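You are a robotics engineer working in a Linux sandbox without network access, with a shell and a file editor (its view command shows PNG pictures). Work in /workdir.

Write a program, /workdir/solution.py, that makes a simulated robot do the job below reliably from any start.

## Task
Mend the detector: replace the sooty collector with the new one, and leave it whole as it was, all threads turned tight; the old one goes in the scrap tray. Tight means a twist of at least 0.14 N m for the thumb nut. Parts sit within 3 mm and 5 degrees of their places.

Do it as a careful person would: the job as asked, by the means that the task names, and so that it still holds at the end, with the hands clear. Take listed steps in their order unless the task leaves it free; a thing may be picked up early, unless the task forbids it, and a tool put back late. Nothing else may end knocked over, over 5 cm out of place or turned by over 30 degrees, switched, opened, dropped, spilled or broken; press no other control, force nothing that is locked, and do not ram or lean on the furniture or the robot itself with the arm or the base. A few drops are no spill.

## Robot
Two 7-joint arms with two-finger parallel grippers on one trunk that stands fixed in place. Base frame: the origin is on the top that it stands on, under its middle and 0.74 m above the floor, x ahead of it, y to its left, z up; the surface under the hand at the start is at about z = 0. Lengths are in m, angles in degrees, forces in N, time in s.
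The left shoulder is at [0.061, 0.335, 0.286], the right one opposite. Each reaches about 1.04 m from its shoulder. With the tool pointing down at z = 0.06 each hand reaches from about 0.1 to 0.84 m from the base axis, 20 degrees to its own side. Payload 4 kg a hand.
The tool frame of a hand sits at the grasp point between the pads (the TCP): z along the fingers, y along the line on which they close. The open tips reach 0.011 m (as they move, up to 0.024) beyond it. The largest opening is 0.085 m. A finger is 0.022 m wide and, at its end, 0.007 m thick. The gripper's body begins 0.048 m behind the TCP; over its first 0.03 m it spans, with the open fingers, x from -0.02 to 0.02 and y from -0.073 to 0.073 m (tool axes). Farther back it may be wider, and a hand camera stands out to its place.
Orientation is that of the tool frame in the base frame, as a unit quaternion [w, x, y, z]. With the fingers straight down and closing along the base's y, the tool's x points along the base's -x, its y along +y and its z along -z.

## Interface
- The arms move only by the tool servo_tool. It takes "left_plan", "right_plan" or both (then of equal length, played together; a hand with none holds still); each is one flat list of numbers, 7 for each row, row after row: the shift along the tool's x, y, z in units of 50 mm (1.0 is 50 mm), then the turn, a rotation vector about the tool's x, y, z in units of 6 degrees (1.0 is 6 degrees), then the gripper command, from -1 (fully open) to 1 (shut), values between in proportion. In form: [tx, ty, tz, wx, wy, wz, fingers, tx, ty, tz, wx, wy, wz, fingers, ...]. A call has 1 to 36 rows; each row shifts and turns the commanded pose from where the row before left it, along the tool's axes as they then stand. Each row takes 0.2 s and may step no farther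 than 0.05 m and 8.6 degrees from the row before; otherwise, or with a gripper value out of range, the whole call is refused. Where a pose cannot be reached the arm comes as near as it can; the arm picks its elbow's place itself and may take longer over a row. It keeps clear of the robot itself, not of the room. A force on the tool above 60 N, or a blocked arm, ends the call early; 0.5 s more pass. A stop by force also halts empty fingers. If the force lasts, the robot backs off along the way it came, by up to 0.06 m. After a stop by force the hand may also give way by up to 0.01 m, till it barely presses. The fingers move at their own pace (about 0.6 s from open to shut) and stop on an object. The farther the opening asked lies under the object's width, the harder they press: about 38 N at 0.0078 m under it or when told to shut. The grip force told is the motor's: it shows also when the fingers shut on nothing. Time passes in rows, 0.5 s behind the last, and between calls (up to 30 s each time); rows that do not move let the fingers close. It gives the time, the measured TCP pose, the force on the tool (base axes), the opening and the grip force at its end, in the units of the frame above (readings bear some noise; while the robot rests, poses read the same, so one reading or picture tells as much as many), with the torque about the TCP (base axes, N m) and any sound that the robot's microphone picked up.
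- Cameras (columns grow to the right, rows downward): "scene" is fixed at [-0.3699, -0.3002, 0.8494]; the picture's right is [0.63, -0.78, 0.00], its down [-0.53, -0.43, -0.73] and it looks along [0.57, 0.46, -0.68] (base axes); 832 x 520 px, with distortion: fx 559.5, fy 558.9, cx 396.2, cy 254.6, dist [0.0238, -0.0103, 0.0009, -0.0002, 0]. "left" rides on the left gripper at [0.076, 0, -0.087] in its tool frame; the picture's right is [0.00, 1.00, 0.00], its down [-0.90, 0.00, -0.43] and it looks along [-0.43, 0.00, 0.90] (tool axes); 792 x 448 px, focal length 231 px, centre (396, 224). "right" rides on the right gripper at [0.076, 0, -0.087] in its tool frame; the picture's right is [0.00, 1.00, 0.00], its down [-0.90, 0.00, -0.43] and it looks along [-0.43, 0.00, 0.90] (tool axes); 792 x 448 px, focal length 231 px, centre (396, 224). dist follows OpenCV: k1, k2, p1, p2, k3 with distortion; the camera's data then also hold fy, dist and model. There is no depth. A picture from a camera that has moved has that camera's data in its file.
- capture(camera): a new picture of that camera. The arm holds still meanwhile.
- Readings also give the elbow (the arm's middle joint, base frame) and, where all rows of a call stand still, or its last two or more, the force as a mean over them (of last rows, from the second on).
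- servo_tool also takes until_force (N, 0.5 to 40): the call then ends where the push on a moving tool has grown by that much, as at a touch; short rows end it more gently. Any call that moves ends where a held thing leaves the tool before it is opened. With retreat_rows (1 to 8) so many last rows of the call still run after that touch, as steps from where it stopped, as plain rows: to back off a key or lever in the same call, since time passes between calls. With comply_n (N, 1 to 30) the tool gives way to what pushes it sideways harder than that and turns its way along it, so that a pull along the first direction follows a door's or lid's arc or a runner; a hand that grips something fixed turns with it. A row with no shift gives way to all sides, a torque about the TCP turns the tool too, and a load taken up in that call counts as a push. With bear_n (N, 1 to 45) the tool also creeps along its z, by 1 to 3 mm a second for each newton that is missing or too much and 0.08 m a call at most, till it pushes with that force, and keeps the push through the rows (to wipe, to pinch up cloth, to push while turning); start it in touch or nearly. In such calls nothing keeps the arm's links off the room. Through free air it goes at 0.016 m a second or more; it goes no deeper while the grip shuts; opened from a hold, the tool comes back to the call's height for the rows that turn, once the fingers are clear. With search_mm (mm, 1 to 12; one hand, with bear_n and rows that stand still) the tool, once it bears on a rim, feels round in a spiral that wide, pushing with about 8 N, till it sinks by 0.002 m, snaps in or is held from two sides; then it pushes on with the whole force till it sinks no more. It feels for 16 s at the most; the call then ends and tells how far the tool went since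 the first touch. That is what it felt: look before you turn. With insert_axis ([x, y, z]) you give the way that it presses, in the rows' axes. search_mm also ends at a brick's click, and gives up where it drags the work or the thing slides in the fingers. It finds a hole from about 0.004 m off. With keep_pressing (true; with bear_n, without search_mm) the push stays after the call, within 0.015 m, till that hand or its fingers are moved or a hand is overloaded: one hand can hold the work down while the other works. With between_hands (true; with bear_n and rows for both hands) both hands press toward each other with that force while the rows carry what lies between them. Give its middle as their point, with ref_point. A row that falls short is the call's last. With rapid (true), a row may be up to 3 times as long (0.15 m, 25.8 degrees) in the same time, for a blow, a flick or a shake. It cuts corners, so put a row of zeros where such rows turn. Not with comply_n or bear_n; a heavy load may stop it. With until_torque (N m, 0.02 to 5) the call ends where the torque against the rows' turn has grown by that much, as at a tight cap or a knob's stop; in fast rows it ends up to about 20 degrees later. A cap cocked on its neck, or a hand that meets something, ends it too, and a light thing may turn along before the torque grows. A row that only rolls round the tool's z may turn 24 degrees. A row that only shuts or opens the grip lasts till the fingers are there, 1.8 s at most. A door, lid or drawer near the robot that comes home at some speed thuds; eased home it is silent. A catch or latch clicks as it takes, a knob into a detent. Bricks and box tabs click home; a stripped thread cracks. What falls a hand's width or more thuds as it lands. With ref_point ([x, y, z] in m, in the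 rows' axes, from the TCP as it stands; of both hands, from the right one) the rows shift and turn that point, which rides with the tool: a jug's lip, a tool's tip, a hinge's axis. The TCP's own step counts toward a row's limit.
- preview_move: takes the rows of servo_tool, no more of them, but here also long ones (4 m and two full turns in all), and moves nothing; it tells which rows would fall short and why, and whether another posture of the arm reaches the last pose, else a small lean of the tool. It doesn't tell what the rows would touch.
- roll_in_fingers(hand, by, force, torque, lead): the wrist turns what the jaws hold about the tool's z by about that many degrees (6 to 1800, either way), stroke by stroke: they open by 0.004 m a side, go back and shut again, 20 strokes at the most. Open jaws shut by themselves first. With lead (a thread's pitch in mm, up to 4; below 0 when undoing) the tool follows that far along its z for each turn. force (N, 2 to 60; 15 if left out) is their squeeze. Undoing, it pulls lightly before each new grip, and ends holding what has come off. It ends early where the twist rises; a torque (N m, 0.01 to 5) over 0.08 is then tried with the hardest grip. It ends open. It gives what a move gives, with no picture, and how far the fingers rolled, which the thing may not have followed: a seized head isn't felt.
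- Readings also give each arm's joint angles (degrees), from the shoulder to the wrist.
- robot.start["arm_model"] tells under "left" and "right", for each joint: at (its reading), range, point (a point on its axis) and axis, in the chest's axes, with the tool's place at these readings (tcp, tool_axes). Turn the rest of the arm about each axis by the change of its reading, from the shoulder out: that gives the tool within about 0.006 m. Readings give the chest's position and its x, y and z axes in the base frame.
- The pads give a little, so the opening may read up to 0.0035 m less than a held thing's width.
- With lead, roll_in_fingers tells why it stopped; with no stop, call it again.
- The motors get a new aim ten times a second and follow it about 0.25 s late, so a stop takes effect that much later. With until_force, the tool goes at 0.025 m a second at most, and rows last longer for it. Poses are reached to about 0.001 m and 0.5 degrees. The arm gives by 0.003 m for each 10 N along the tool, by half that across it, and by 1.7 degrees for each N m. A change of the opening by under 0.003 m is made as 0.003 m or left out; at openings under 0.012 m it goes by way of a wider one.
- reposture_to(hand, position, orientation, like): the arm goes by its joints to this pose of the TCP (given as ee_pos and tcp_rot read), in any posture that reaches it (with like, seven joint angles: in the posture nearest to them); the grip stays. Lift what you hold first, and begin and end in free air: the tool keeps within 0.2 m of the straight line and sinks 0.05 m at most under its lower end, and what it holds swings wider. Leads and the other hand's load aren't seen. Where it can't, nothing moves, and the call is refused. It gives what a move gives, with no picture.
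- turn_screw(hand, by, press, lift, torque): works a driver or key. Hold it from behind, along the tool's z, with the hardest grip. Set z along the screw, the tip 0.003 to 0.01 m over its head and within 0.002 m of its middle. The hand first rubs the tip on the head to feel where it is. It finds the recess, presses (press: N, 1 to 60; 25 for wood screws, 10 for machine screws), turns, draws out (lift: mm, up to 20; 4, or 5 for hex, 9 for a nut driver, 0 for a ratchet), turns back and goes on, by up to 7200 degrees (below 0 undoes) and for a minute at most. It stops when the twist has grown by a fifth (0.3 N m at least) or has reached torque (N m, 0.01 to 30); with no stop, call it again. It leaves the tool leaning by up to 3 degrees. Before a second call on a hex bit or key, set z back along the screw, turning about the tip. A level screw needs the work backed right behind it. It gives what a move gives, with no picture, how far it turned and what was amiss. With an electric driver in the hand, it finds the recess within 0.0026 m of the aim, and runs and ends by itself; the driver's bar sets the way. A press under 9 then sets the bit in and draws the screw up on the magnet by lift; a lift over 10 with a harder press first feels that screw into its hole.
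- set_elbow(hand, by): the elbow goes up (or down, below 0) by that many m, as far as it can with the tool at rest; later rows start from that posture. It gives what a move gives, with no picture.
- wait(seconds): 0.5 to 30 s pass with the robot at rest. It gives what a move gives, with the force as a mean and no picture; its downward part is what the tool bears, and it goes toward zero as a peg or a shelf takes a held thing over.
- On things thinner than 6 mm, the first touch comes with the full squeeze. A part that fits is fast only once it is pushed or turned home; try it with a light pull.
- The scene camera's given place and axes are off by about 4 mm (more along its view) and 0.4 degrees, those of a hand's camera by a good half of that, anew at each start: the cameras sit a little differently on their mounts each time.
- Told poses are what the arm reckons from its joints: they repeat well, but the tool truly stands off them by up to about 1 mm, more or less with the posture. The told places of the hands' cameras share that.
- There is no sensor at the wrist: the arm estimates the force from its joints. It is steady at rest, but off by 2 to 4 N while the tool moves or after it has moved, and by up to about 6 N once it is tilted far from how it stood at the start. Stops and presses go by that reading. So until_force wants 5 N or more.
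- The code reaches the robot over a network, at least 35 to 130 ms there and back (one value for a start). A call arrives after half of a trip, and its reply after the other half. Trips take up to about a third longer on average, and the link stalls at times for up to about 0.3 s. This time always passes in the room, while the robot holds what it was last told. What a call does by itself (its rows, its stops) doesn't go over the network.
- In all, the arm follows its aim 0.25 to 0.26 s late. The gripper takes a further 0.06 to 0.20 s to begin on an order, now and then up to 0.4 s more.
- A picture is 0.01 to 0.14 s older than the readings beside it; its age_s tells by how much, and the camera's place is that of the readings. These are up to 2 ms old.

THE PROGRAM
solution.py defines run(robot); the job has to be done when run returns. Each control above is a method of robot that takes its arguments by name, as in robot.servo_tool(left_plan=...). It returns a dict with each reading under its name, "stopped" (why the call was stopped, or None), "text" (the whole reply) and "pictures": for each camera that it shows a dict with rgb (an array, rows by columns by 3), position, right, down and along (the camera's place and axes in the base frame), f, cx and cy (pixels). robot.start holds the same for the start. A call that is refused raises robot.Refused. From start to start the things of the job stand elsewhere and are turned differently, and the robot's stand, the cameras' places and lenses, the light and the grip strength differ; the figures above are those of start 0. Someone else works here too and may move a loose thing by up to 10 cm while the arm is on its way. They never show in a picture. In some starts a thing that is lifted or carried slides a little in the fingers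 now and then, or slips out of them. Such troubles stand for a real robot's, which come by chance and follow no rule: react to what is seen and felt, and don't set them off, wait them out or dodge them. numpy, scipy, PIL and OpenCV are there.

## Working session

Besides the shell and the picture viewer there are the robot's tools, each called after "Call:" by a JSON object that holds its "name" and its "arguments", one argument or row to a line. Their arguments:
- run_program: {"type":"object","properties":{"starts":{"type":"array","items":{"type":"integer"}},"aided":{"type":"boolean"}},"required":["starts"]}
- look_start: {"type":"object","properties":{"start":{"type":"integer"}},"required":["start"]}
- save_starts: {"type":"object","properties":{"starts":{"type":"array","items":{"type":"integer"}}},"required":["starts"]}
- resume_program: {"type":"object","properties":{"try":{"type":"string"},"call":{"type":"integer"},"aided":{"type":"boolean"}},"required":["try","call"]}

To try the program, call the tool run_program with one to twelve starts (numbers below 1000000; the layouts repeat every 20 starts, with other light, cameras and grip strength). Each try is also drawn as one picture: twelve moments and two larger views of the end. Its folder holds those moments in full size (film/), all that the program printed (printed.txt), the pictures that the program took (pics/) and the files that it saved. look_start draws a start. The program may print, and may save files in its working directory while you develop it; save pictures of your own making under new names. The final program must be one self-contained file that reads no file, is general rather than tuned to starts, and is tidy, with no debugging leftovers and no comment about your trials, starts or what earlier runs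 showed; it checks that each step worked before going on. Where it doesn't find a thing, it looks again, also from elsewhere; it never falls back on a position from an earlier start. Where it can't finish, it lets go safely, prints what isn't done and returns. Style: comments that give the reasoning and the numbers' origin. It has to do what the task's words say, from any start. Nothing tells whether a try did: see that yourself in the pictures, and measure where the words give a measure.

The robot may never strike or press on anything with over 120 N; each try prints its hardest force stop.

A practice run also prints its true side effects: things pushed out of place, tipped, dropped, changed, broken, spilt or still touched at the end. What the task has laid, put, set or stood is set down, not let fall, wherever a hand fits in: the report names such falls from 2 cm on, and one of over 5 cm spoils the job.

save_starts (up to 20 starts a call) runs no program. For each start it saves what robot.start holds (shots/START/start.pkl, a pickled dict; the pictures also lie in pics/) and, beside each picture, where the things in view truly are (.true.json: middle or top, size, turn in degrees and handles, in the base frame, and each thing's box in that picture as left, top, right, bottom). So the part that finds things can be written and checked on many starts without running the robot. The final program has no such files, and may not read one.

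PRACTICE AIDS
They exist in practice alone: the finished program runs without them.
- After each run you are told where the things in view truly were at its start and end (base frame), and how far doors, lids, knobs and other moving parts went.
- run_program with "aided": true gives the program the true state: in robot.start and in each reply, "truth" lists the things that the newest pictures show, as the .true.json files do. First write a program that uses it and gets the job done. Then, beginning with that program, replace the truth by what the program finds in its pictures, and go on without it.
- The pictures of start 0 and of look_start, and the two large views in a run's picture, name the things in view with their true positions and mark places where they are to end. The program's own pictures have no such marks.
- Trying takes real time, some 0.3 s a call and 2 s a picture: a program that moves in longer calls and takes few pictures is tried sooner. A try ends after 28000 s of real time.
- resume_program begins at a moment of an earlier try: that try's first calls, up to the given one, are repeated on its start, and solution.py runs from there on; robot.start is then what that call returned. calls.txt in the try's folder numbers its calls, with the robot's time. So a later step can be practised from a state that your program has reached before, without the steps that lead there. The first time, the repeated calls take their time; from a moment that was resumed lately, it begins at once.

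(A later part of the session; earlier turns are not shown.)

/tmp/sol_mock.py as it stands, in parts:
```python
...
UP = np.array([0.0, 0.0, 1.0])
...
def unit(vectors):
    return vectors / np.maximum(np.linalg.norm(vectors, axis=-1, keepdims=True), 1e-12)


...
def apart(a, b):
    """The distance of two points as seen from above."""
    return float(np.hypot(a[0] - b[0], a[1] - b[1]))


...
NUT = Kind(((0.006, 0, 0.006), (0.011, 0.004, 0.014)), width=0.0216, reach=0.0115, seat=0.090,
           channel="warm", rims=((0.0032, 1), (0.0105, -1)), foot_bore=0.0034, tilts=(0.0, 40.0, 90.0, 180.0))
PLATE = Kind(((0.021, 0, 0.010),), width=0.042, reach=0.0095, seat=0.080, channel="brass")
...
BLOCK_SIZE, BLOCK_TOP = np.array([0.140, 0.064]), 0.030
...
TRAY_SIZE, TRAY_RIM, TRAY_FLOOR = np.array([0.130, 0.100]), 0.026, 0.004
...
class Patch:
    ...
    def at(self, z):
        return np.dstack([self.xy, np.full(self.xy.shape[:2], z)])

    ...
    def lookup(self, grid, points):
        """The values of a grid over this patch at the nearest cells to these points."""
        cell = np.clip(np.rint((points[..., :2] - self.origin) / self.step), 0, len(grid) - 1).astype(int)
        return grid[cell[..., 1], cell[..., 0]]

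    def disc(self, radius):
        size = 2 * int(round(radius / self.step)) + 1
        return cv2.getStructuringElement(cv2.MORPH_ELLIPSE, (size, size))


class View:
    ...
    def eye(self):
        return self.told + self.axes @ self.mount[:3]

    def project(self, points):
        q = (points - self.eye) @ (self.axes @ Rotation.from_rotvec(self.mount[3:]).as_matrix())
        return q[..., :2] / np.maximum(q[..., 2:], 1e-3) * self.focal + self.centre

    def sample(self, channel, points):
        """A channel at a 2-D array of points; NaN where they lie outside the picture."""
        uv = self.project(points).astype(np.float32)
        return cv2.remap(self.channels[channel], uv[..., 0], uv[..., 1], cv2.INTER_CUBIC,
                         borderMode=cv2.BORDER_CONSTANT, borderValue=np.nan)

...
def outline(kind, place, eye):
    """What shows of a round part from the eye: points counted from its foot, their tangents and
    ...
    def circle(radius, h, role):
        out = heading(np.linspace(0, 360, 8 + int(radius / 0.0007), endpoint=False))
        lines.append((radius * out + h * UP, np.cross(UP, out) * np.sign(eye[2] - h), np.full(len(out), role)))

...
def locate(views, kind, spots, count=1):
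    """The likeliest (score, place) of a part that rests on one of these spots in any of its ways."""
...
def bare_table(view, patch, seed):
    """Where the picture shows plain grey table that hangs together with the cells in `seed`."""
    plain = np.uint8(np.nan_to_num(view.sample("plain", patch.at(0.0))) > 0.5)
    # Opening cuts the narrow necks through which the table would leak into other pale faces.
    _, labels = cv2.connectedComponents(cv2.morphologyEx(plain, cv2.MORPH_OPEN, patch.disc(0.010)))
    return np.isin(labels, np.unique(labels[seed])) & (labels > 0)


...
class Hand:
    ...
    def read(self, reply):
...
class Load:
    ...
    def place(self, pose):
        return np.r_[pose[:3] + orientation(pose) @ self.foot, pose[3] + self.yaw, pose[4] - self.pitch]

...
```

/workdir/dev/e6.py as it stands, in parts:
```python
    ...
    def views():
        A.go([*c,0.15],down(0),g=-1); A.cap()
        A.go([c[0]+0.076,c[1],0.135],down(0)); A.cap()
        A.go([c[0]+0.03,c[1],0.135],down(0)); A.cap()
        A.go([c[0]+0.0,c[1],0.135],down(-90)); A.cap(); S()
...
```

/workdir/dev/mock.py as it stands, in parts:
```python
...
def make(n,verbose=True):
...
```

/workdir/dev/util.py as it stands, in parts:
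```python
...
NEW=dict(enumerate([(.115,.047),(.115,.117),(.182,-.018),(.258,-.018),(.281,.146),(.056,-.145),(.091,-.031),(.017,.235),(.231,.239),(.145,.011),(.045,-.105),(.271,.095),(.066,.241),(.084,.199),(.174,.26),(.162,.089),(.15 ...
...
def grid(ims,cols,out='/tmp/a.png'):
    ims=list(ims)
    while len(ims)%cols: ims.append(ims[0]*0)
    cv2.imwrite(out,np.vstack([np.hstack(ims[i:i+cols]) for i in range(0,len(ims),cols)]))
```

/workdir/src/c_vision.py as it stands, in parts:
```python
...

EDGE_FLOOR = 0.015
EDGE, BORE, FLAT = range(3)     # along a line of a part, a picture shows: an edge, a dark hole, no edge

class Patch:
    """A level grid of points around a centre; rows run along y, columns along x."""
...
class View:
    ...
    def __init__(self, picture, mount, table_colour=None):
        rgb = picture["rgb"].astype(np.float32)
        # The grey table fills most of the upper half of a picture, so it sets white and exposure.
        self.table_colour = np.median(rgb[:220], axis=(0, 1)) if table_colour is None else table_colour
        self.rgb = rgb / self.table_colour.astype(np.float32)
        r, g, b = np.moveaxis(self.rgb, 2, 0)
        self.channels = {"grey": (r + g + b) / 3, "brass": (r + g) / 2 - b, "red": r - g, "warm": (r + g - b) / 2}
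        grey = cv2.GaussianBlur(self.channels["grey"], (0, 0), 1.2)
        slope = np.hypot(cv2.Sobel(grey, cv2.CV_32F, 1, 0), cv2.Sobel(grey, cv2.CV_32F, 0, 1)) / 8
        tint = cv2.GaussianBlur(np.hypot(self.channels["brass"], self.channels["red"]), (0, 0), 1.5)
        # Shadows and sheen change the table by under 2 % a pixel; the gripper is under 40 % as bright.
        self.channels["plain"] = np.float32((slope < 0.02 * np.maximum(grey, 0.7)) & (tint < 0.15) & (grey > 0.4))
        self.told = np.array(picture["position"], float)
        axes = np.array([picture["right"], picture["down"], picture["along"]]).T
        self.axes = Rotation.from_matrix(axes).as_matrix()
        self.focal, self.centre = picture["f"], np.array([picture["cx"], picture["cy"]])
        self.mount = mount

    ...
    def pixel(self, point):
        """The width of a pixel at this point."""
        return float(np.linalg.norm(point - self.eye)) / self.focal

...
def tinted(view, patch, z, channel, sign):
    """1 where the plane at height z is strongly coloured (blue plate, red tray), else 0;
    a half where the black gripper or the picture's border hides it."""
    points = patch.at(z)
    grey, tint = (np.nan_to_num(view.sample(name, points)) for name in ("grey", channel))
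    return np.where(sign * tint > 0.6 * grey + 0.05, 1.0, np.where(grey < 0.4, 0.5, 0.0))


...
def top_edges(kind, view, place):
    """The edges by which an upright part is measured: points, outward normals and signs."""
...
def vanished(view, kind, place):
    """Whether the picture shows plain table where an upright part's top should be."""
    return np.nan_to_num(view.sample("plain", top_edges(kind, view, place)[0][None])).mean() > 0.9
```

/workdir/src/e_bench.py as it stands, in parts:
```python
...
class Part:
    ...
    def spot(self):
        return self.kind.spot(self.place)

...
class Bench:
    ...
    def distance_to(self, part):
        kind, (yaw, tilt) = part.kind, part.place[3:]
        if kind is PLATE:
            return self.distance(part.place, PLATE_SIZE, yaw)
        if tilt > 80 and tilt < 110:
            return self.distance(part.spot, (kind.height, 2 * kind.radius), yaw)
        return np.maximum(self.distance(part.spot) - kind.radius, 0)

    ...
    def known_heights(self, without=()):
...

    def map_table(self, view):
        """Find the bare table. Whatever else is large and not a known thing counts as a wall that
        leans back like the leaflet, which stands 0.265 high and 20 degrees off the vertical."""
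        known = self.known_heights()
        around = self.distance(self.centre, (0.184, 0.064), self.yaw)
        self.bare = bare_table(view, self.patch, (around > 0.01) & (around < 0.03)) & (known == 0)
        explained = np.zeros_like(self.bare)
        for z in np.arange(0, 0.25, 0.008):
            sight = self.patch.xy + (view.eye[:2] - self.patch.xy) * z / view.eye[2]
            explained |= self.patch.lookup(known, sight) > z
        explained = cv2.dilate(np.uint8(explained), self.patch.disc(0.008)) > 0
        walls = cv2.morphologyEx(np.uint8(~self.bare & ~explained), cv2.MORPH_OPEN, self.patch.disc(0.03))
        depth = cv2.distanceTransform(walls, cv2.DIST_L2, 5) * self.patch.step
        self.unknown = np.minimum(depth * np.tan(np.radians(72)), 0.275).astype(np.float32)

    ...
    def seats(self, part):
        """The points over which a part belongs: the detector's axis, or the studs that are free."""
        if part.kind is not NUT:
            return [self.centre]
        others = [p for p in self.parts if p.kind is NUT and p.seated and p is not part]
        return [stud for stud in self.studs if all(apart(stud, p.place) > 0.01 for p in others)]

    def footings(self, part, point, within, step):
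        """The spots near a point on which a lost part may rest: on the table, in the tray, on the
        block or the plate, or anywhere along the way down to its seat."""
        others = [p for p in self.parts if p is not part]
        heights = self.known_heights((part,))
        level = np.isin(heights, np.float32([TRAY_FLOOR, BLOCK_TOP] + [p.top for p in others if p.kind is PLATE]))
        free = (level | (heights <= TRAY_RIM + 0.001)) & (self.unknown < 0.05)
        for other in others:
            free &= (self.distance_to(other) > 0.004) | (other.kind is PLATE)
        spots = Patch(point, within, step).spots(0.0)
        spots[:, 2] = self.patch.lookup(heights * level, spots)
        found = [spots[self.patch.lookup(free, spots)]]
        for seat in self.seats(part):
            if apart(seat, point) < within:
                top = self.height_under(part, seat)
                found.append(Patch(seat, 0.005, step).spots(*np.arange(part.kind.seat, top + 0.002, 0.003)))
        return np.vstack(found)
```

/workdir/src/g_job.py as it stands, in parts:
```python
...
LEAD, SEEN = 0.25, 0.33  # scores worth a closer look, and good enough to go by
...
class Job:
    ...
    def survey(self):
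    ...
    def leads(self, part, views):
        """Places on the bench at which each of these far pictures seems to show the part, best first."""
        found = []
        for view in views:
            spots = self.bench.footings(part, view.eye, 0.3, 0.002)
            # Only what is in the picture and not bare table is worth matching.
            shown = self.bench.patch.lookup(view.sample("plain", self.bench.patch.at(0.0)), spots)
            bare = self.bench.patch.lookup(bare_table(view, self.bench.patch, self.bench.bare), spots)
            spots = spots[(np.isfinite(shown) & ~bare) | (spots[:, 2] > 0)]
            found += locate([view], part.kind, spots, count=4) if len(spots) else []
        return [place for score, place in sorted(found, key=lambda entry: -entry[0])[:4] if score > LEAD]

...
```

View /tmp/a.png

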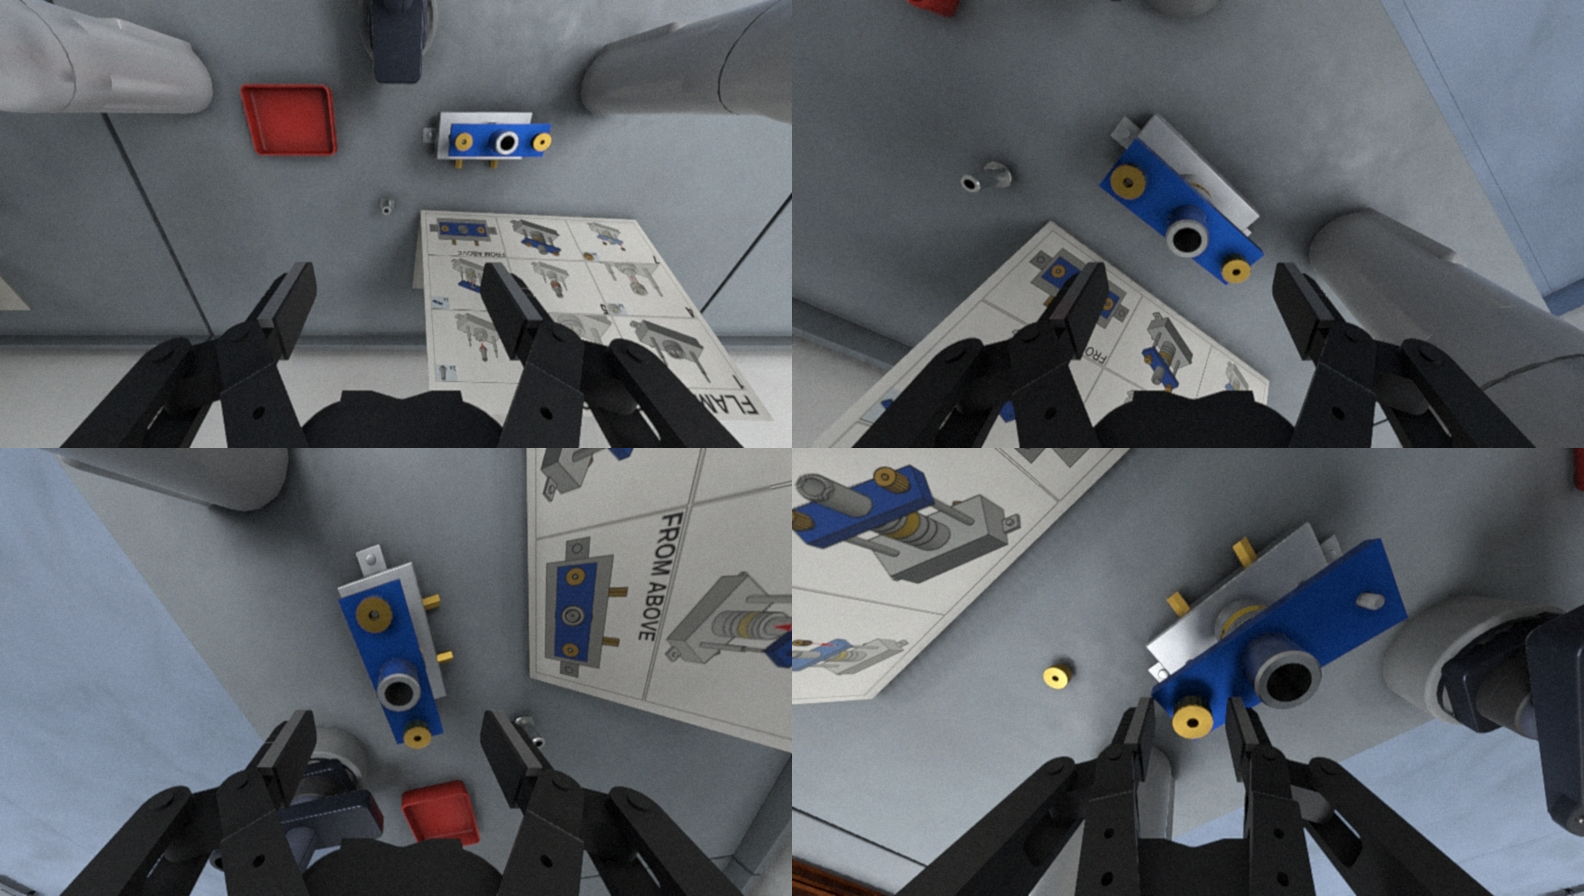

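```bash
cd /workdir && python - <<'EOF'
import re
p='src/e_bench.py'; s=open(p).read()
s=s.replace('''        explained = np.zeros_like(self.bare)
        for z in np.arange(0, 0.25, 0.008):
            sight = self.patch.xy + (view.eye[:2] - self.patch.xy) * z / view.eye[2]
            explained |= self.patch.lookup(known, sight) > z
        explained = cv2.dilate(np.uint8(explained), self.patch.disc(0.008)) > 0
''','''        explained = self.hidden(self.patch.at(0.0), view.eye, known)
        explained = cv2.dilate(np.uint8(explained), self.patch.disc(0.008)) > 0
''')
s=s.replace('''    def map_table(self, view):''','''    def hidden(self, points, eye, heights):
        """Which of these points lie in or behind something, as seen from the eye."""
        sights = (points + share * (eye - points) for share in np.arange(0, 0.6, 0.015))
        return np.any([self.patch.lookup(heights, sight) > sight[..., 2] for sight in sights], axis=0)

    def map_table(self, view):''')
s=s.replace('''        """The points over which a part belongs: the detector's axis, or the studs that are free."""
        if part.kind is not NUT:
            return [self.centre]
        others = [p for p in self.parts if p.kind is NUT and p.seated and p is not part]
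        return [stud for stud in self.studs if all(apart(stud, p.place) > 0.01 for p in others)]
''','''        """The points over which a part belongs, the studs or the detector's axis, if they are free."""
        rivals = [p for p in self.parts if p.seated and p is not part and p.kind.seat == part.kind.seat]
        return [seat for seat in (self.studs if part.kind is NUT else [self.centre])
                if all(apart(seat, p.place) > 0.01 for p in rivals)]
''')
open(p,'w').write(s)
p='src/g_job.py'; s=open(p).read()
s=s.replace('''        found = []
        for view in views:
            spots = self.bench.footings(part, view.eye, 0.3, 0.002)
            # Only what is in the picture and not bare table is worth matching.
            shown = self.bench.patch.lookup(view.sample("plain", self.bench.patch.at(0.0)), spots)
            bare = self.bench.patch.lookup(bare_table(view, self.bench.patch, self.bench.bare), spots)
            spots = spots[(np.isfinite(shown) & ~bare) | (spots[:, 2] > 0)]
            found += locate([view], part.kind, spots, count=4) if len(spots) else []
''','''        found = []
        for view in views:
            spots = self.bench.worth_matching(part, view)
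            found += locate([view], part.kind, spots, count=4) if len(spots) else []
''')
open(p,'w').write(s)
p='src/e_bench.py'; s=open(p).read()
s=s.rstrip('\n')+'''

    def worth_matching(self, part, view):
        """The footings of a part on which a picture would show it, and doesn't show bare table."""
        spots = self.footings(part, view.eye, 0.3, 0.002)
        middles = spots + part.kind.height / 2 * UP
        # The line of sight is followed from where it leaves the part, which may sit around another.
        hidden = self.hidden(middles + part.kind.radius * unit(view.eye - middles), view.eye,
                             np.maximum(self.known_heights((part,)), self.unknown))
        shown = self.patch.lookup(np.isfinite(view.sample("plain", self.patch.at(0.0))), spots)
        bare = self.patch.lookup(bare_table(view, self.patch, self.bare), spots) & (spots[:, 2] == 0)
        return spots[shown & ~bare & ~hidden]
'''
open(p,'w').write(s)
EOF
cat > /tmp/t.py <<'EOF'
import sys; sys.path.insert(0,'/workdir/dev')
from mock import *
for n in [int(a) for a in sys.argv[1:]]:
    r,job=make(n)
    if job is None: print(n,'none'); continue
    def search(part,views):
        job.views=views
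    job.search=search; job.survey(); job.bench.parts.pop(); job.bench.map_table(job.views[0])
    out=f'{n:2d} '
    for v in job.views:
        t0=time.time(); b=job.bench; part=job.new
        spots = b.worth_matching(part,v)
        f=S.locate([v],part.kind,spots,count=4)
        out+=' | '+' '.join(f"{s:.2f}"+('*' if S.apart(part.kind.spot(p),NEW[n])<0.012 else '')+('' if p[4]==0 else 'L' if p[4]<170 else 'F') for s,p in f[:3])
    print(out)
EOF
(python /tmp/t.py 0 1 2 3 4 5 6 7 8 9 > /tmp/o1 2>&1 & python /tmp/t.py 10 11 12 13 14 15 16 17 18 19 > /tmp/o2 2>&1; wait; cat /tmp/o1 /tmp/o2)
```

```text
 0  | 0.37L 0.35* 0.35L | 0.35* 0.27F 0.25 | 0.28* 0.24L 0.23F | 0.25L 0.24L 0.24L | 0.30L 0.26L 0.24L
 1  | 0.47* 0.33F 0.31L | 0.40* 0.28F 0.26L | 0.24L 0.22L 0.22L | 0.37* 0.24 0.23L | 0.37* 0.29L 0.27L
 2  | 0.41* 0.32L 0.31L | 0.42* 0.29L 0.28L | 0.25L 0.24L 0.23L | 0.48* 0.34L 0.29L | 0.44* 0.30L 0.26F
 3  | 0.35* 0.34L 0.32F | 0.43* 0.29L 0.26L | 0.37* 0.25L 0.25L | 0.28 0.27L 0.27* | 0.39* 0.32L 0.28L
 4  | 0.45* 0.34L 0.33L | 0.44* 0.27L 0.26F | 0.36* 0.28 0.27L | 0.43* 0.30L 0.26L | 0.30L 0.29* 0.26L
 5  | 0.34L 0.30 0.29 | 0.27L 0.27L 0.26L | 0.37* 0.27L 0.25 | 0.30L 0.30* 0.29L | 0.42* 0.28L 0.27L
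 6  | 0.41* 0.31L 0.28L | 0.33* 0.26L 0.25F | 0.33* 0.26L 0.24L | 0.32* 0.24L 0.22L | 0.43* 0.29L 0.26L
 7  | 0.51* 0.30L 0.29L | 0.57* 0.28L 0.27F | 0.26F 0.23L 0.23L | 0.25L 0.23L 0.21F | 0.30L 0.27*L 0.27L
 8  | 0.41* 0.34L 0.31L | 0.49* 0.28L 0.27L | 0.40* 0.26L 0.24L | 0.56* 0.24L 0.23 | 0.56* 0.30L 0.28L
 9  | 0.40* 0.30L 0.30 | 0.33* 0.26L 0.25F | 0.25L 0.23L 0.23L | 0.30L 0.26L 0.23L | 0.46* 0.29L 0.23L
10  | 0.39L 0.37L 0.33F | 0.27L 0.27L 0.27F | 0.26L 0.26L 0.26 | 0.34 0.28L 0.27L | 0.30L 0.25L 0.25L
11  | 0.38* 0.34L 0.33L | 0.33* 0.25F 0.24L | 0.44* 0.24 0.23F | 0.39* 0.25L 0.23L | 0.29L 0.28L 0.26*
12  | 0.30L 0.29 0.29L | 0.27L 0.26L 0.25L | 0.25L 0.24L 0.24L | 0.27L 0.23L 0.22L | 0.31L 0.24F 0.24F
13  | 0.35L 0.33* 0.32L | 0.38* 0.28L 0.26F | 0.49* 0.24 0.24L | 0.63* 0.26L 0.26L | 0.38* 0.27L 0.24L
14  | 0.48* 0.35L 0.34L | 0.30* 0.28L 0.28F | 0.50* 0.26L 0.25L | 0.56* 0.26L 0.23 | 0.53* 0.30L 0.28
15  | 0.35* 0.33F 0.28 | 0.30* 0.27F 0.26L | 0.48* 0.23L 0.22L | 0.44* 0.23L 0.23F | 0.49* 0.26L 0.26L
16 none
17 none
18  | 0.47* 0.33L 0.32L | 0.42* 0.26L 0.25L | 0.35* 0.25L 0.24L | 0.25L 0.25L 0.25F | 0.40* 0.29L 0.24L
19  | 0.36* 0.32L 0.29L | 0.46* 0.31L 0.28 | 0.25L 0.24F 0.22L | 0.21 0.21L 0.21L | 0.47* 0.24L 0.24L
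```

```bash
cd /workdir && cat > /tmp/t2.py <<'EOF'
import sys; sys.path.insert(0,'/workdir/dev')
from mock import *
ims=[]
for n in [int(a) for a in sys.argv[1:]]:
    r,job=make(n)
    def search(part,views):
        job.views=views
    job.search=search; job.survey(); job.bench.parts.pop(); job.bench.map_table(job.views[0])
    for v in (job.views[0],job.views[-1]):
        b=job.bench; part=job.new
        spots = b.worth_matching(part,v)
        f=S.locate([v],part.kind,spots,count=4)
        im=np.clip(v.rgb*110,0,255).astype(np.uint8)[:,:,::-1].copy()
        uv=v.project(spots).round().astype(int); ok=(uv[:,0]>=0)&(uv[:,0]<792)&(uv[:,1]>=0)&(uv[:,1]<448); im[uv[ok,1],uv[ok,0],1]=170
        for s,p in f:
            pts=S.outline(part.kind,p,v.eye)[0]+p[:3]; uv=v.project(pts).round().astype(int); 
            cv2.rectangle(im,tuple(uv.min(0).tolist()),tuple(uv.max(0).tolist()),(0,0,255)); cv2.putText(im,f'{s:.2f}',tuple(uv.min(0).tolist()),0,0.5,(0,255,255))
        cv2.circle(im,tuple(v.project(np.array([*NEW[n],0.02])).round().astype(int).tolist()),16,(255,0,255))
        ims.append(im)
grid(ims,2)
EOF
python /tmp/t2.py 10 12 5
```

```text
(no output)
```

View /tmp/a.png

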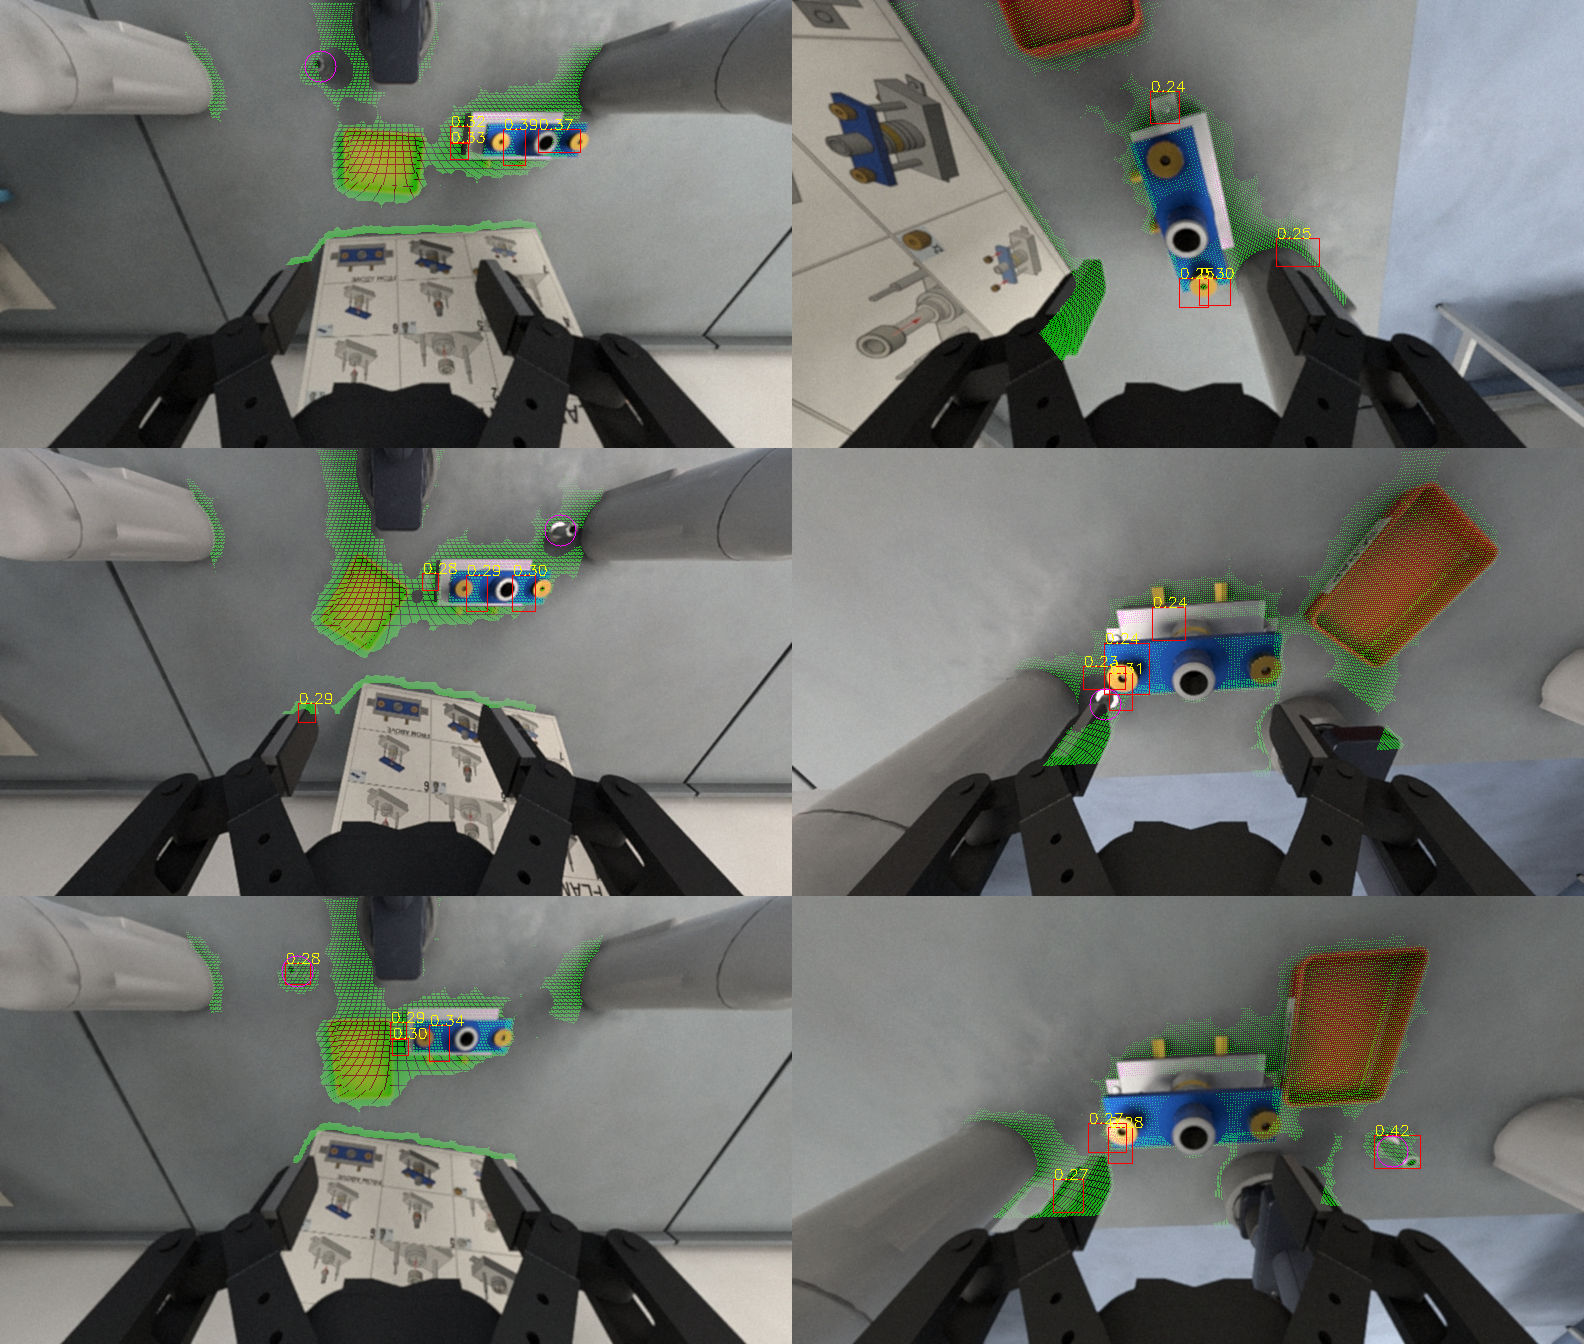

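```bash
cd /workdir && python - <<'EOF'
p='src/c_vision.py'; s=open(p).read()
s=s.replace('''        # Shadows and sheen change the table by under 2 % a pixel; the gripper is under 40 % as bright.
        self.channels["plain"] = np.float32((slope < 0.02 * np.maximum(grey, 0.7)) & (tint < 0.15) & (grey > 0.4))
''','''        # Shadows and sheen change the table by under 2 % a pixel.
        self.channels["plain"] = np.float32((slope < 0.02 * np.maximum(grey, 0.7)) & (tint < 0.15))
''')
s=s.replace('''    """Whether the picture shows plain table where an upright part's top should be."""
    return np.nan_to_num(view.sample("plain", top_edges(kind, view, place)[0][None])).mean() > 0.9
''','''    """Whether the picture shows plain table, and not the gripper, where an upright part's top should be."""
    points = top_edges(kind, view, place)[0][None]
    return np.mean((view.sample("plain", points) > 0.5) & (view.sample("grey", points) > DARK)) > 0.9
''')
s=s.replace("np.where(grey < 0.4, 0.5, 0.0)","np.where(grey < DARK, 0.5, 0.0)")
s=s.replace('''EDGE_FLOOR = 0.015
''','''DARK = 0.4                      # the black gripper is less bright than this, with the table as 1
GRAIN = 0.015                   # the slope a pixel, on that scale, up to which an edge may be grain
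''').replace("EDGE_FLOOR","GRAIN")
open(p,'w').write(s)
p='src/e_bench.py'; s=open(p).read()
s=s.replace('''        level = np.isin(heights, np.float32([TRAY_FLOOR, BLOCK_TOP] + [p.top for p in others if p.kind is PLATE]))
        free = (level | (heights <= TRAY_RIM + 0.001)) & (self.unknown < 0.05)
        for other in others:
            free &= (self.distance_to(other) > 0.004) | (other.kind is PLATE)
        spots = Patch(point, within, step).spots(0.0)
        spots[:, 2] = self.patch.lookup(heights * level, spots)
''','''        levels = np.float32([TRAY_FLOOR, BLOCK_TOP] + [p.top for p in others if p.kind is PLATE])
        floor, needs = heights * np.isin(heights, levels), 0.6 * part.kind.radius
        # Ears, pipes and the tray's rim are drawn too large to rule a spot out.
        free = cv2.dilate(heights, self.patch.disc(needs)) < np.maximum(floor, TRAY_RIM) + 0.001
        free &= self.unknown < 0.05
        for other in others:
            free &= (self.distance_to(other) > needs) | (other.kind is PLATE)
        spots = Patch(point, within, step).spots(0.0)
        spots[:, 2] = self.patch.lookup(floor, spots)
''')
open(p,'w').write(s)
EOF
(python /tmp/t.py 0 1 2 3 4 5 6 7 8 9 > /tmp/o1 2>&1 & python /tmp/t.py 10 11 12 13 14 15 16 17 18 19 > /tmp/o2 2>&1; wait; cat /tmp/o1 /tmp/o2); python /tmp/t2.py 10 12 5
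```

```text
 0  | 0.36L 0.35* 0.31L | 0.34* 0.25 0.24L | 0.28* 0.24L 0.23F | 0.25L 0.24L 0.24L | 0.30L 0.26L 0.25L
 1  | 0.48* 0.33F 0.30L | 0.40* 0.26L 0.25L | 0.24L 0.22L 0.22F | 0.37* 0.23 0.22F | 0.37* 0.29L 0.27L
 2  | 0.41* 0.32L 0.31L | 0.42* 0.29L 0.28F | 0.25L 0.24L 0.23 | 0.48* 0.33L 0.29L | 0.44* 0.30L 0.25L
 3  | 0.35* 0.32F 0.31L | 0.43* 0.26L 0.26L | 0.36* 0.26L 0.25L | 0.28 0.27L 0.27* | 0.39* 0.32L 0.28L
 4  | 0.45* 0.33L 0.31L | 0.44* 0.28L 0.26L | 0.36* 0.28 0.26L | 0.43* 0.30L 0.26L | 0.30L 0.29* 0.26L
 5  | 0.30L 0.30 0.30 | 0.27L 0.27L 0.26L | 0.37* 0.27L 0.25L | 0.30L 0.30* 0.29L | 0.42* 0.28L 0.27L
 6  | 0.40* 0.31L 0.28L | 0.33* 0.26L 0.26F | 0.33* 0.26L 0.24L | 0.32* 0.24L 0.22L | 0.43* 0.29L 0.27L
 7  | 0.51* 0.30L 0.29L | 0.57* 0.27L 0.27F | 0.26F 0.23L 0.23L | 0.25L 0.23L 0.22L | 0.30L 0.27*L 0.27L
 8  | 0.41* 0.35L 0.31L | 0.49* 0.27L 0.26L | 0.41* 0.27L 0.24L | 0.56* 0.23L 0.23 | 0.56* 0.30L 0.28L
 9  | 0.40* 0.31 0.30L | 0.33* 0.26L 0.25L | 0.25L 0.23L 0.23L | 0.30L 0.27L 0.24L | 0.46* 0.29L 0.23L
10  | 0.37L 0.33F 0.32 | 0.27L 0.27L 0.26F | 0.26L 0.26L 0.25L | 0.35 0.28L 0.27L | 0.30L 0.25L 0.24
11  | 0.38* 0.34L 0.32L | 0.33* 0.26L 0.24F | 0.44* 0.24 0.23L | 0.39* 0.25L 0.23L | 0.29L 0.28L 0.26*
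12  | 0.31L 0.30L 0.29 | 0.27L 0.25L 0.25L | 0.25L 0.24L 0.24L | 0.27L 0.23L 0.22L | 0.31L 0.23L 0.23L
13  | 0.34* 0.32L 0.27L | 0.38* 0.28L 0.26F | 0.49* 0.24 0.24L | 0.63* 0.26L 0.26L | 0.38* 0.27L 0.24L
14  | 0.48* 0.35L 0.34L | 0.30* 0.28F 0.27L | 0.50* 0.26L 0.25L | 0.56* 0.26L 0.23 | 0.53* 0.30L 0.28
15  | 0.35* 0.30F 0.26L | 0.30* 0.27F 0.26L | 0.48* 0.23L 0.22L | 0.44* 0.23 0.22L | 0.49* 0.26L 0.26L
16 none
17 none
18  | 0.47* 0.33L 0.32L | 0.42* 0.26L 0.25L | 0.36* 0.25L 0.24L | 0.25L 0.25 0.24L | 0.40* 0.29L 0.24L
19  | 0.36* 0.32L 0.29L | 0.46* 0.25L 0.25L | 0.25L 0.22L 0.22L | 0.21L 0.21L 0.20 | 0.47* 0.24L 0.24L
```

View /tmp/a.png

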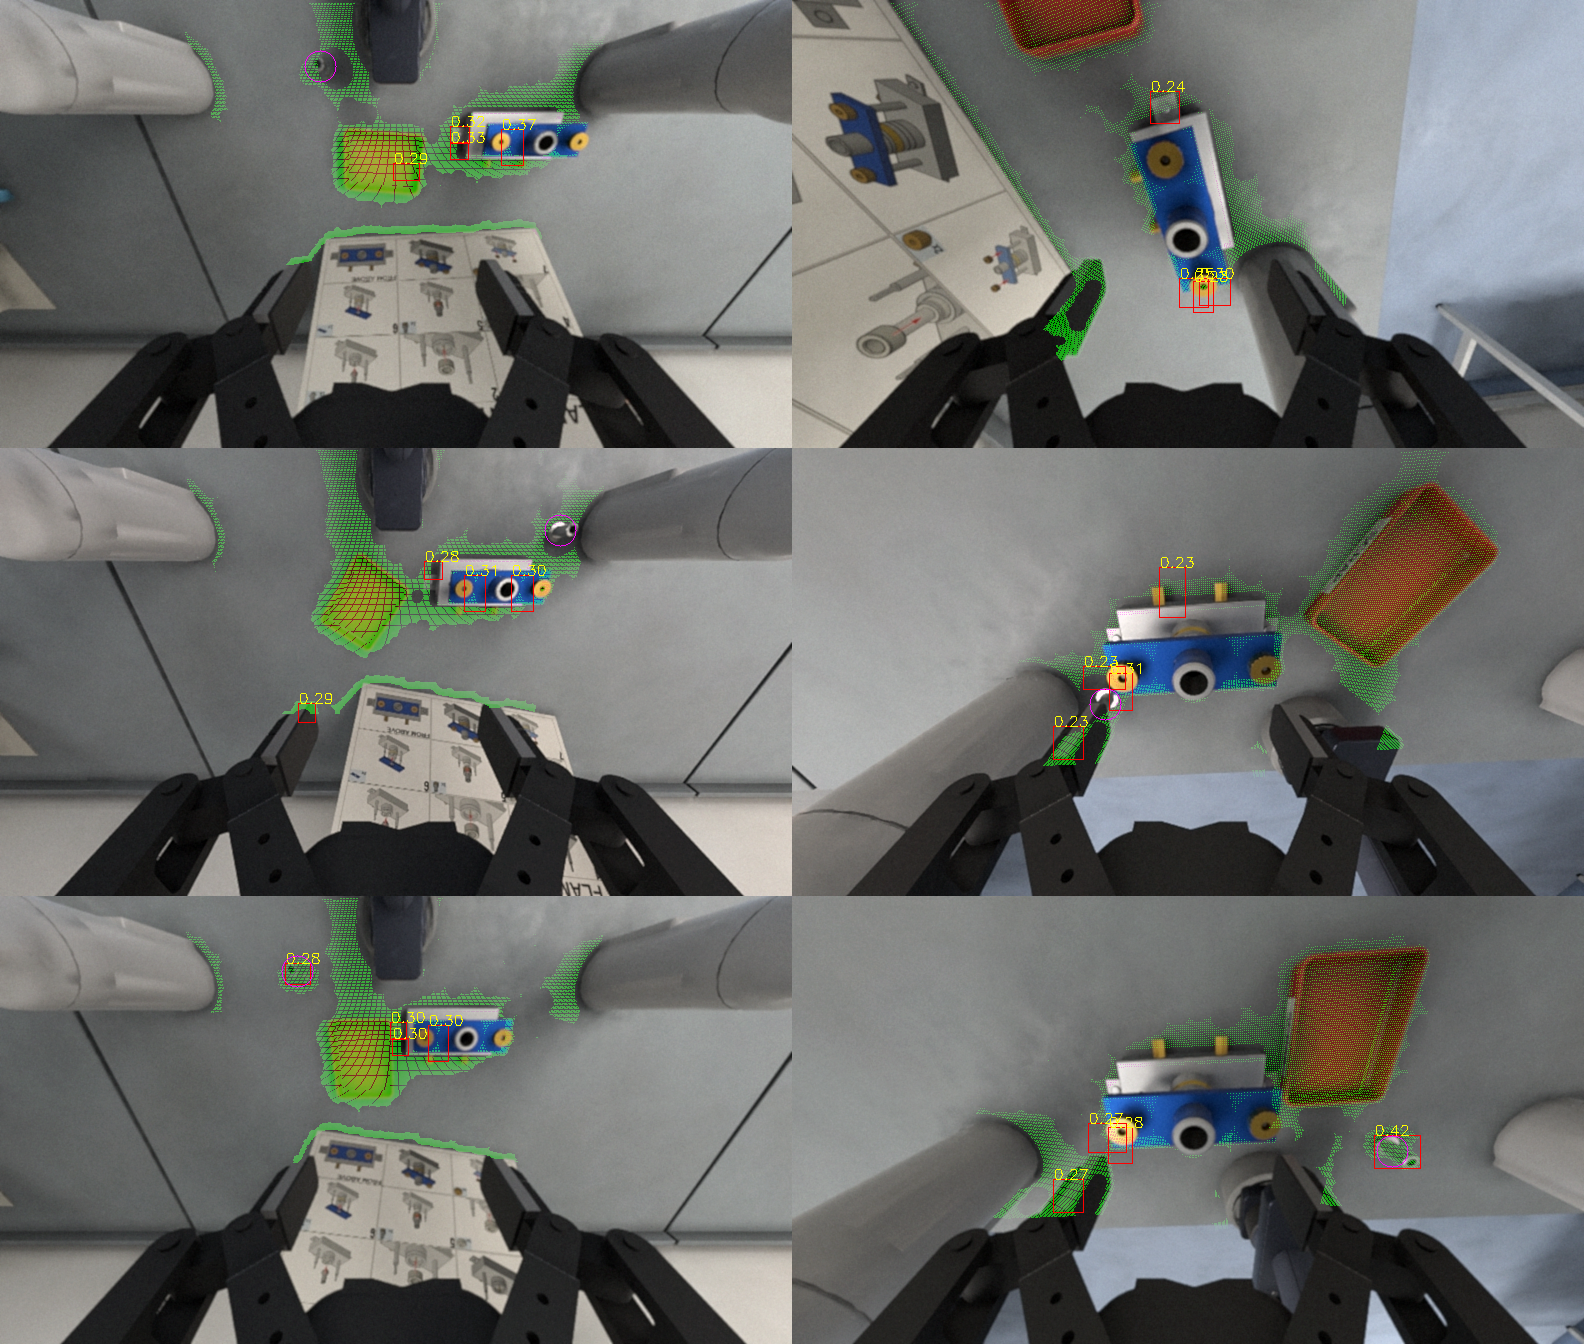

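```bash
cd /workdir && cat > /tmp/t3.py <<'EOF'
import sys; sys.path.insert(0,'/workdir/dev')
from mock import *
ims=[]
for n in [int(a) for a in sys.argv[1:]]:
    r,job=make(n)
    def search(part,views):
        job.views=views
    job.search=search; job.survey(); job.bench.parts.pop(); job.bench.map_table(job.views[0])
    v=job.views[0]; b=job.bench
    im=np.clip(v.rgb*130,0,255).astype(np.uint8)[:,:,::-1].copy()
    pl=v.channels['plain']>0.5; im2=im.copy(); im2[~pl,2]=255
    pts=b.patch.at(0.0); uv=v.project(pts[b.bare]).round().astype(int); ok=(uv[:,0]>=0)&(uv[:,0]<792)&(uv[:,1]>=0)&(uv[:,1]<448); im2[uv[ok,1],uv[ok,0],1]=200
    uv=v.project(pts[b.unknown>0.02]).round().astype(int); ok=(uv[:,0]>=0)&(uv[:,0]<792)&(uv[:,1]>=0)&(uv[:,1]<448); im2[uv[ok,1],uv[ok,0],0]=255
    for i in (im,im2): ims.append(cv2.resize(i[:300,200:660],None,fx=1.7,fy=1.7))
grid(ims,2)
EOF
python /tmp/t3.py 10 12
```

```text
(no output)
```

View /tmp/a.png

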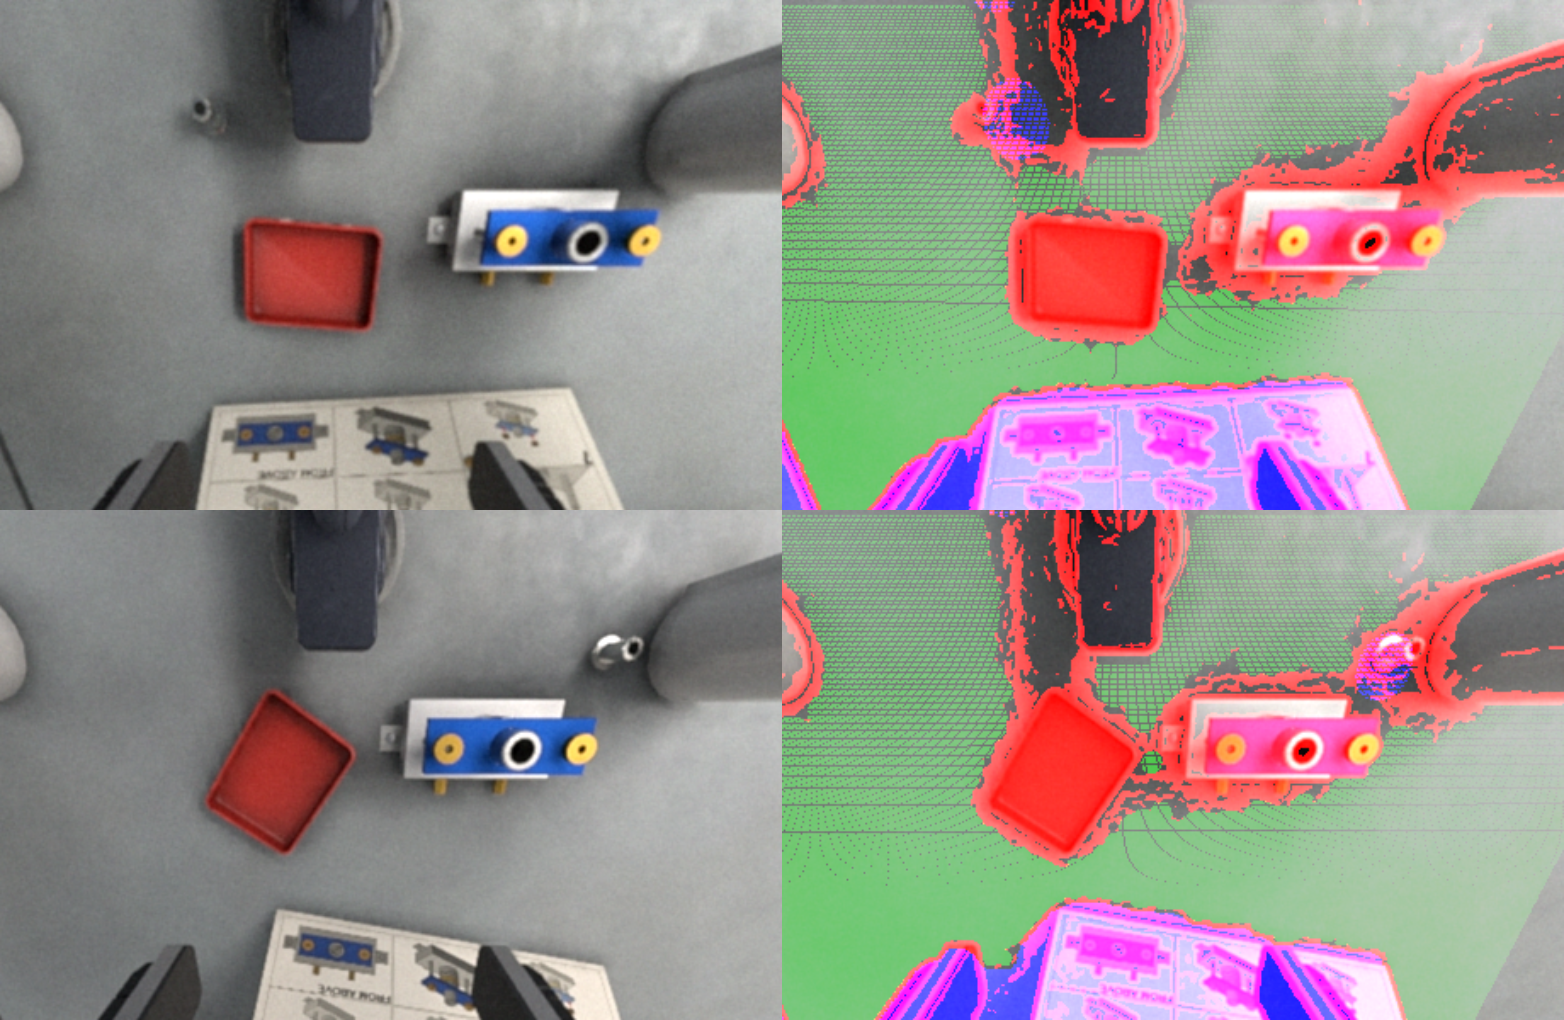

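```bash
cd /workdir && python - <<'EOF'
p='src/e_bench.py'; s=open(p).read()
s=s.replace('''        depth = cv2.distanceTransform(walls, cv2.DIST_L2, 5) * self.patch.step
''','''        # A small part and a shadow can make a blot of 0.07 together; a wall is over 0.12 each way.
        _, labels, stats, _ = cv2.connectedComponentsWithStats(walls)
        walls[stats[labels, cv2.CC_STAT_AREA] < (0.12 / self.patch.step) ** 2] = 0
        depth = cv2.distanceTransform(walls, cv2.DIST_L2, 5) * self.patch.step
''')
open(p,'w').write(s)
p='src/g_job.py'; s=open(p).read()
s=s.replace('''            found += locate([view], part.kind, spots, count=4) if len(spots) else []
        return [place for score, place in sorted(found, key=lambda entry: -entry[0])[:4] if score > LEAD]
''','''            for score, place in locate([view], part.kind, spots, count=10) if len(spots) else []:
                # Clutter matches a lying part about 0.06 better than an upright one, and is densest
                # on the detector.
                on_detector = part.kind.spot(place)[2] > TRAY_RIM
                found.append((score - 0.06 * (place[4] != 0) - 0.04 * on_detector, place))
        return [place for score, place in sorted(found, key=lambda entry: -entry[0])[:4] if score > LEAD]
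''')
open(p,'w').write(s)
s=open('/tmp/t.py').read()
s=s.replace("f=S.locate([v],part.kind,spots,count=4)","f=sorted([(s-0.06*(p[4]!=0)-0.04*(part.kind.spot(p)[2]>0.026),p) for s,p in S.locate([v],part.kind,spots,count=10)],key=lambda e:-e[0])")
open('/tmp/t.py','w').write(s)
EOF
(python /tmp/t.py 0 1 2 3 4 5 6 7 8 9 > /tmp/o1 2>&1 & python /tmp/t.py 10 11 12 13 14 15 16 17 18 19 > /tmp/o2 2>&1; wait; cat /tmp/o1 /tmp/o2)
```

```text
 0  | 0.35* 0.27 0.26L | 0.34* 0.25 0.18L | 0.28* 0.19 0.18L | 0.19L 0.19 0.19 | 0.24L 0.20L 0.19L
 1  | 0.48* 0.25 0.24 | 0.40* 0.20L 0.19 | 0.18L 0.16L 0.16L | 0.37* 0.23 0.16F | 0.37* 0.23L 0.21L
 2  | 0.41* 0.28 0.27 | 0.42* 0.23L 0.21L | 0.19 0.19L 0.18L | 0.48* 0.27L 0.23L | 0.44* 0.24L 0.22
 3  | 0.35* 0.28 0.26F | 0.43* 0.21 0.20L | 0.36* 0.20L 0.19L | 0.28 0.27* 0.21 | 0.39* 0.26L 0.22L
 4  | 0.45* 0.27 0.27 | 0.44* 0.22L 0.20L | 0.36* 0.28 0.20L | 0.43* 0.25 0.24L | 0.29* 0.24L 0.22
 5  | 0.30 0.30 0.28* | 0.25 0.21L 0.21L | 0.37* 0.25 0.24 | 0.30* 0.26 0.24L | 0.42* 0.22L 0.21L
 6  | 0.40* 0.27 0.25 | 0.33* 0.20L 0.20 | 0.33* 0.20L 0.19 | 0.32* 0.18L 0.16L | 0.43* 0.23L 0.21L
 7  | 0.51* 0.27 0.25 | 0.56* 0.22 0.21L | 0.20F 0.17L 0.17L | 0.46* 0.19L 0.17L | 0.38* 0.24L 0.22
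 8  | 0.41* 0.25L 0.23F | 0.49* 0.21L 0.20L | 0.41* 0.21 0.21L | 0.56* 0.23 0.17L | 0.56* 0.24 0.24L
 9  | 0.40* 0.31 0.29 | 0.33* 0.21 0.20L | 0.19L 0.17L 0.17L | 0.24L 0.23 0.21L | 0.46* 0.23L 0.17L
10  | 0.32 0.29* 0.27F | 0.23 0.21L 0.21L | 0.25 0.21 0.21 | 0.35 0.25 0.22L | 0.24L 0.24 0.23
11  | 0.38* 0.28 0.28L | 0.33* 0.20 0.20L | 0.44* 0.24 0.17L | 0.39* 0.23 0.22 | 0.26* 0.23L 0.22L
12  | 0.52* 0.29 0.28 | 0.40* 0.22 0.21L | 0.50* 0.22 0.19L | 0.45* 0.22 0.21L | 0.28* 0.25L 0.24L
13  | 0.34* 0.25 0.23 | 0.38* 0.24 0.22L | 0.49* 0.24 0.21 | 0.63* 0.21 0.20L | 0.38* 0.23 0.22
14  | 0.48* 0.29L 0.28L | 0.30* 0.21L 0.21 | 0.50* 0.20L 0.19L | 0.56* 0.23 0.21 | 0.53* 0.28 0.24L
15  | 0.35* 0.24 0.23 | 0.30* 0.20L 0.17F | 0.48* 0.19 0.17L | 0.44* 0.23 0.16L | 0.49* 0.20L 0.20L
16 none
17 none
18  | 0.47* 0.27L 0.26L | 0.42* 0.20L 0.19L | 0.36* 0.20 0.19L | 0.25 0.23 0.19L | 0.40* 0.23L 0.19
19  | 0.36* 0.26 0.26L | 0.46* 0.19L 0.19 | 0.22 0.19L 0.16L | 0.20 0.19 0.18 | 0.47* 0.18 0.18
```

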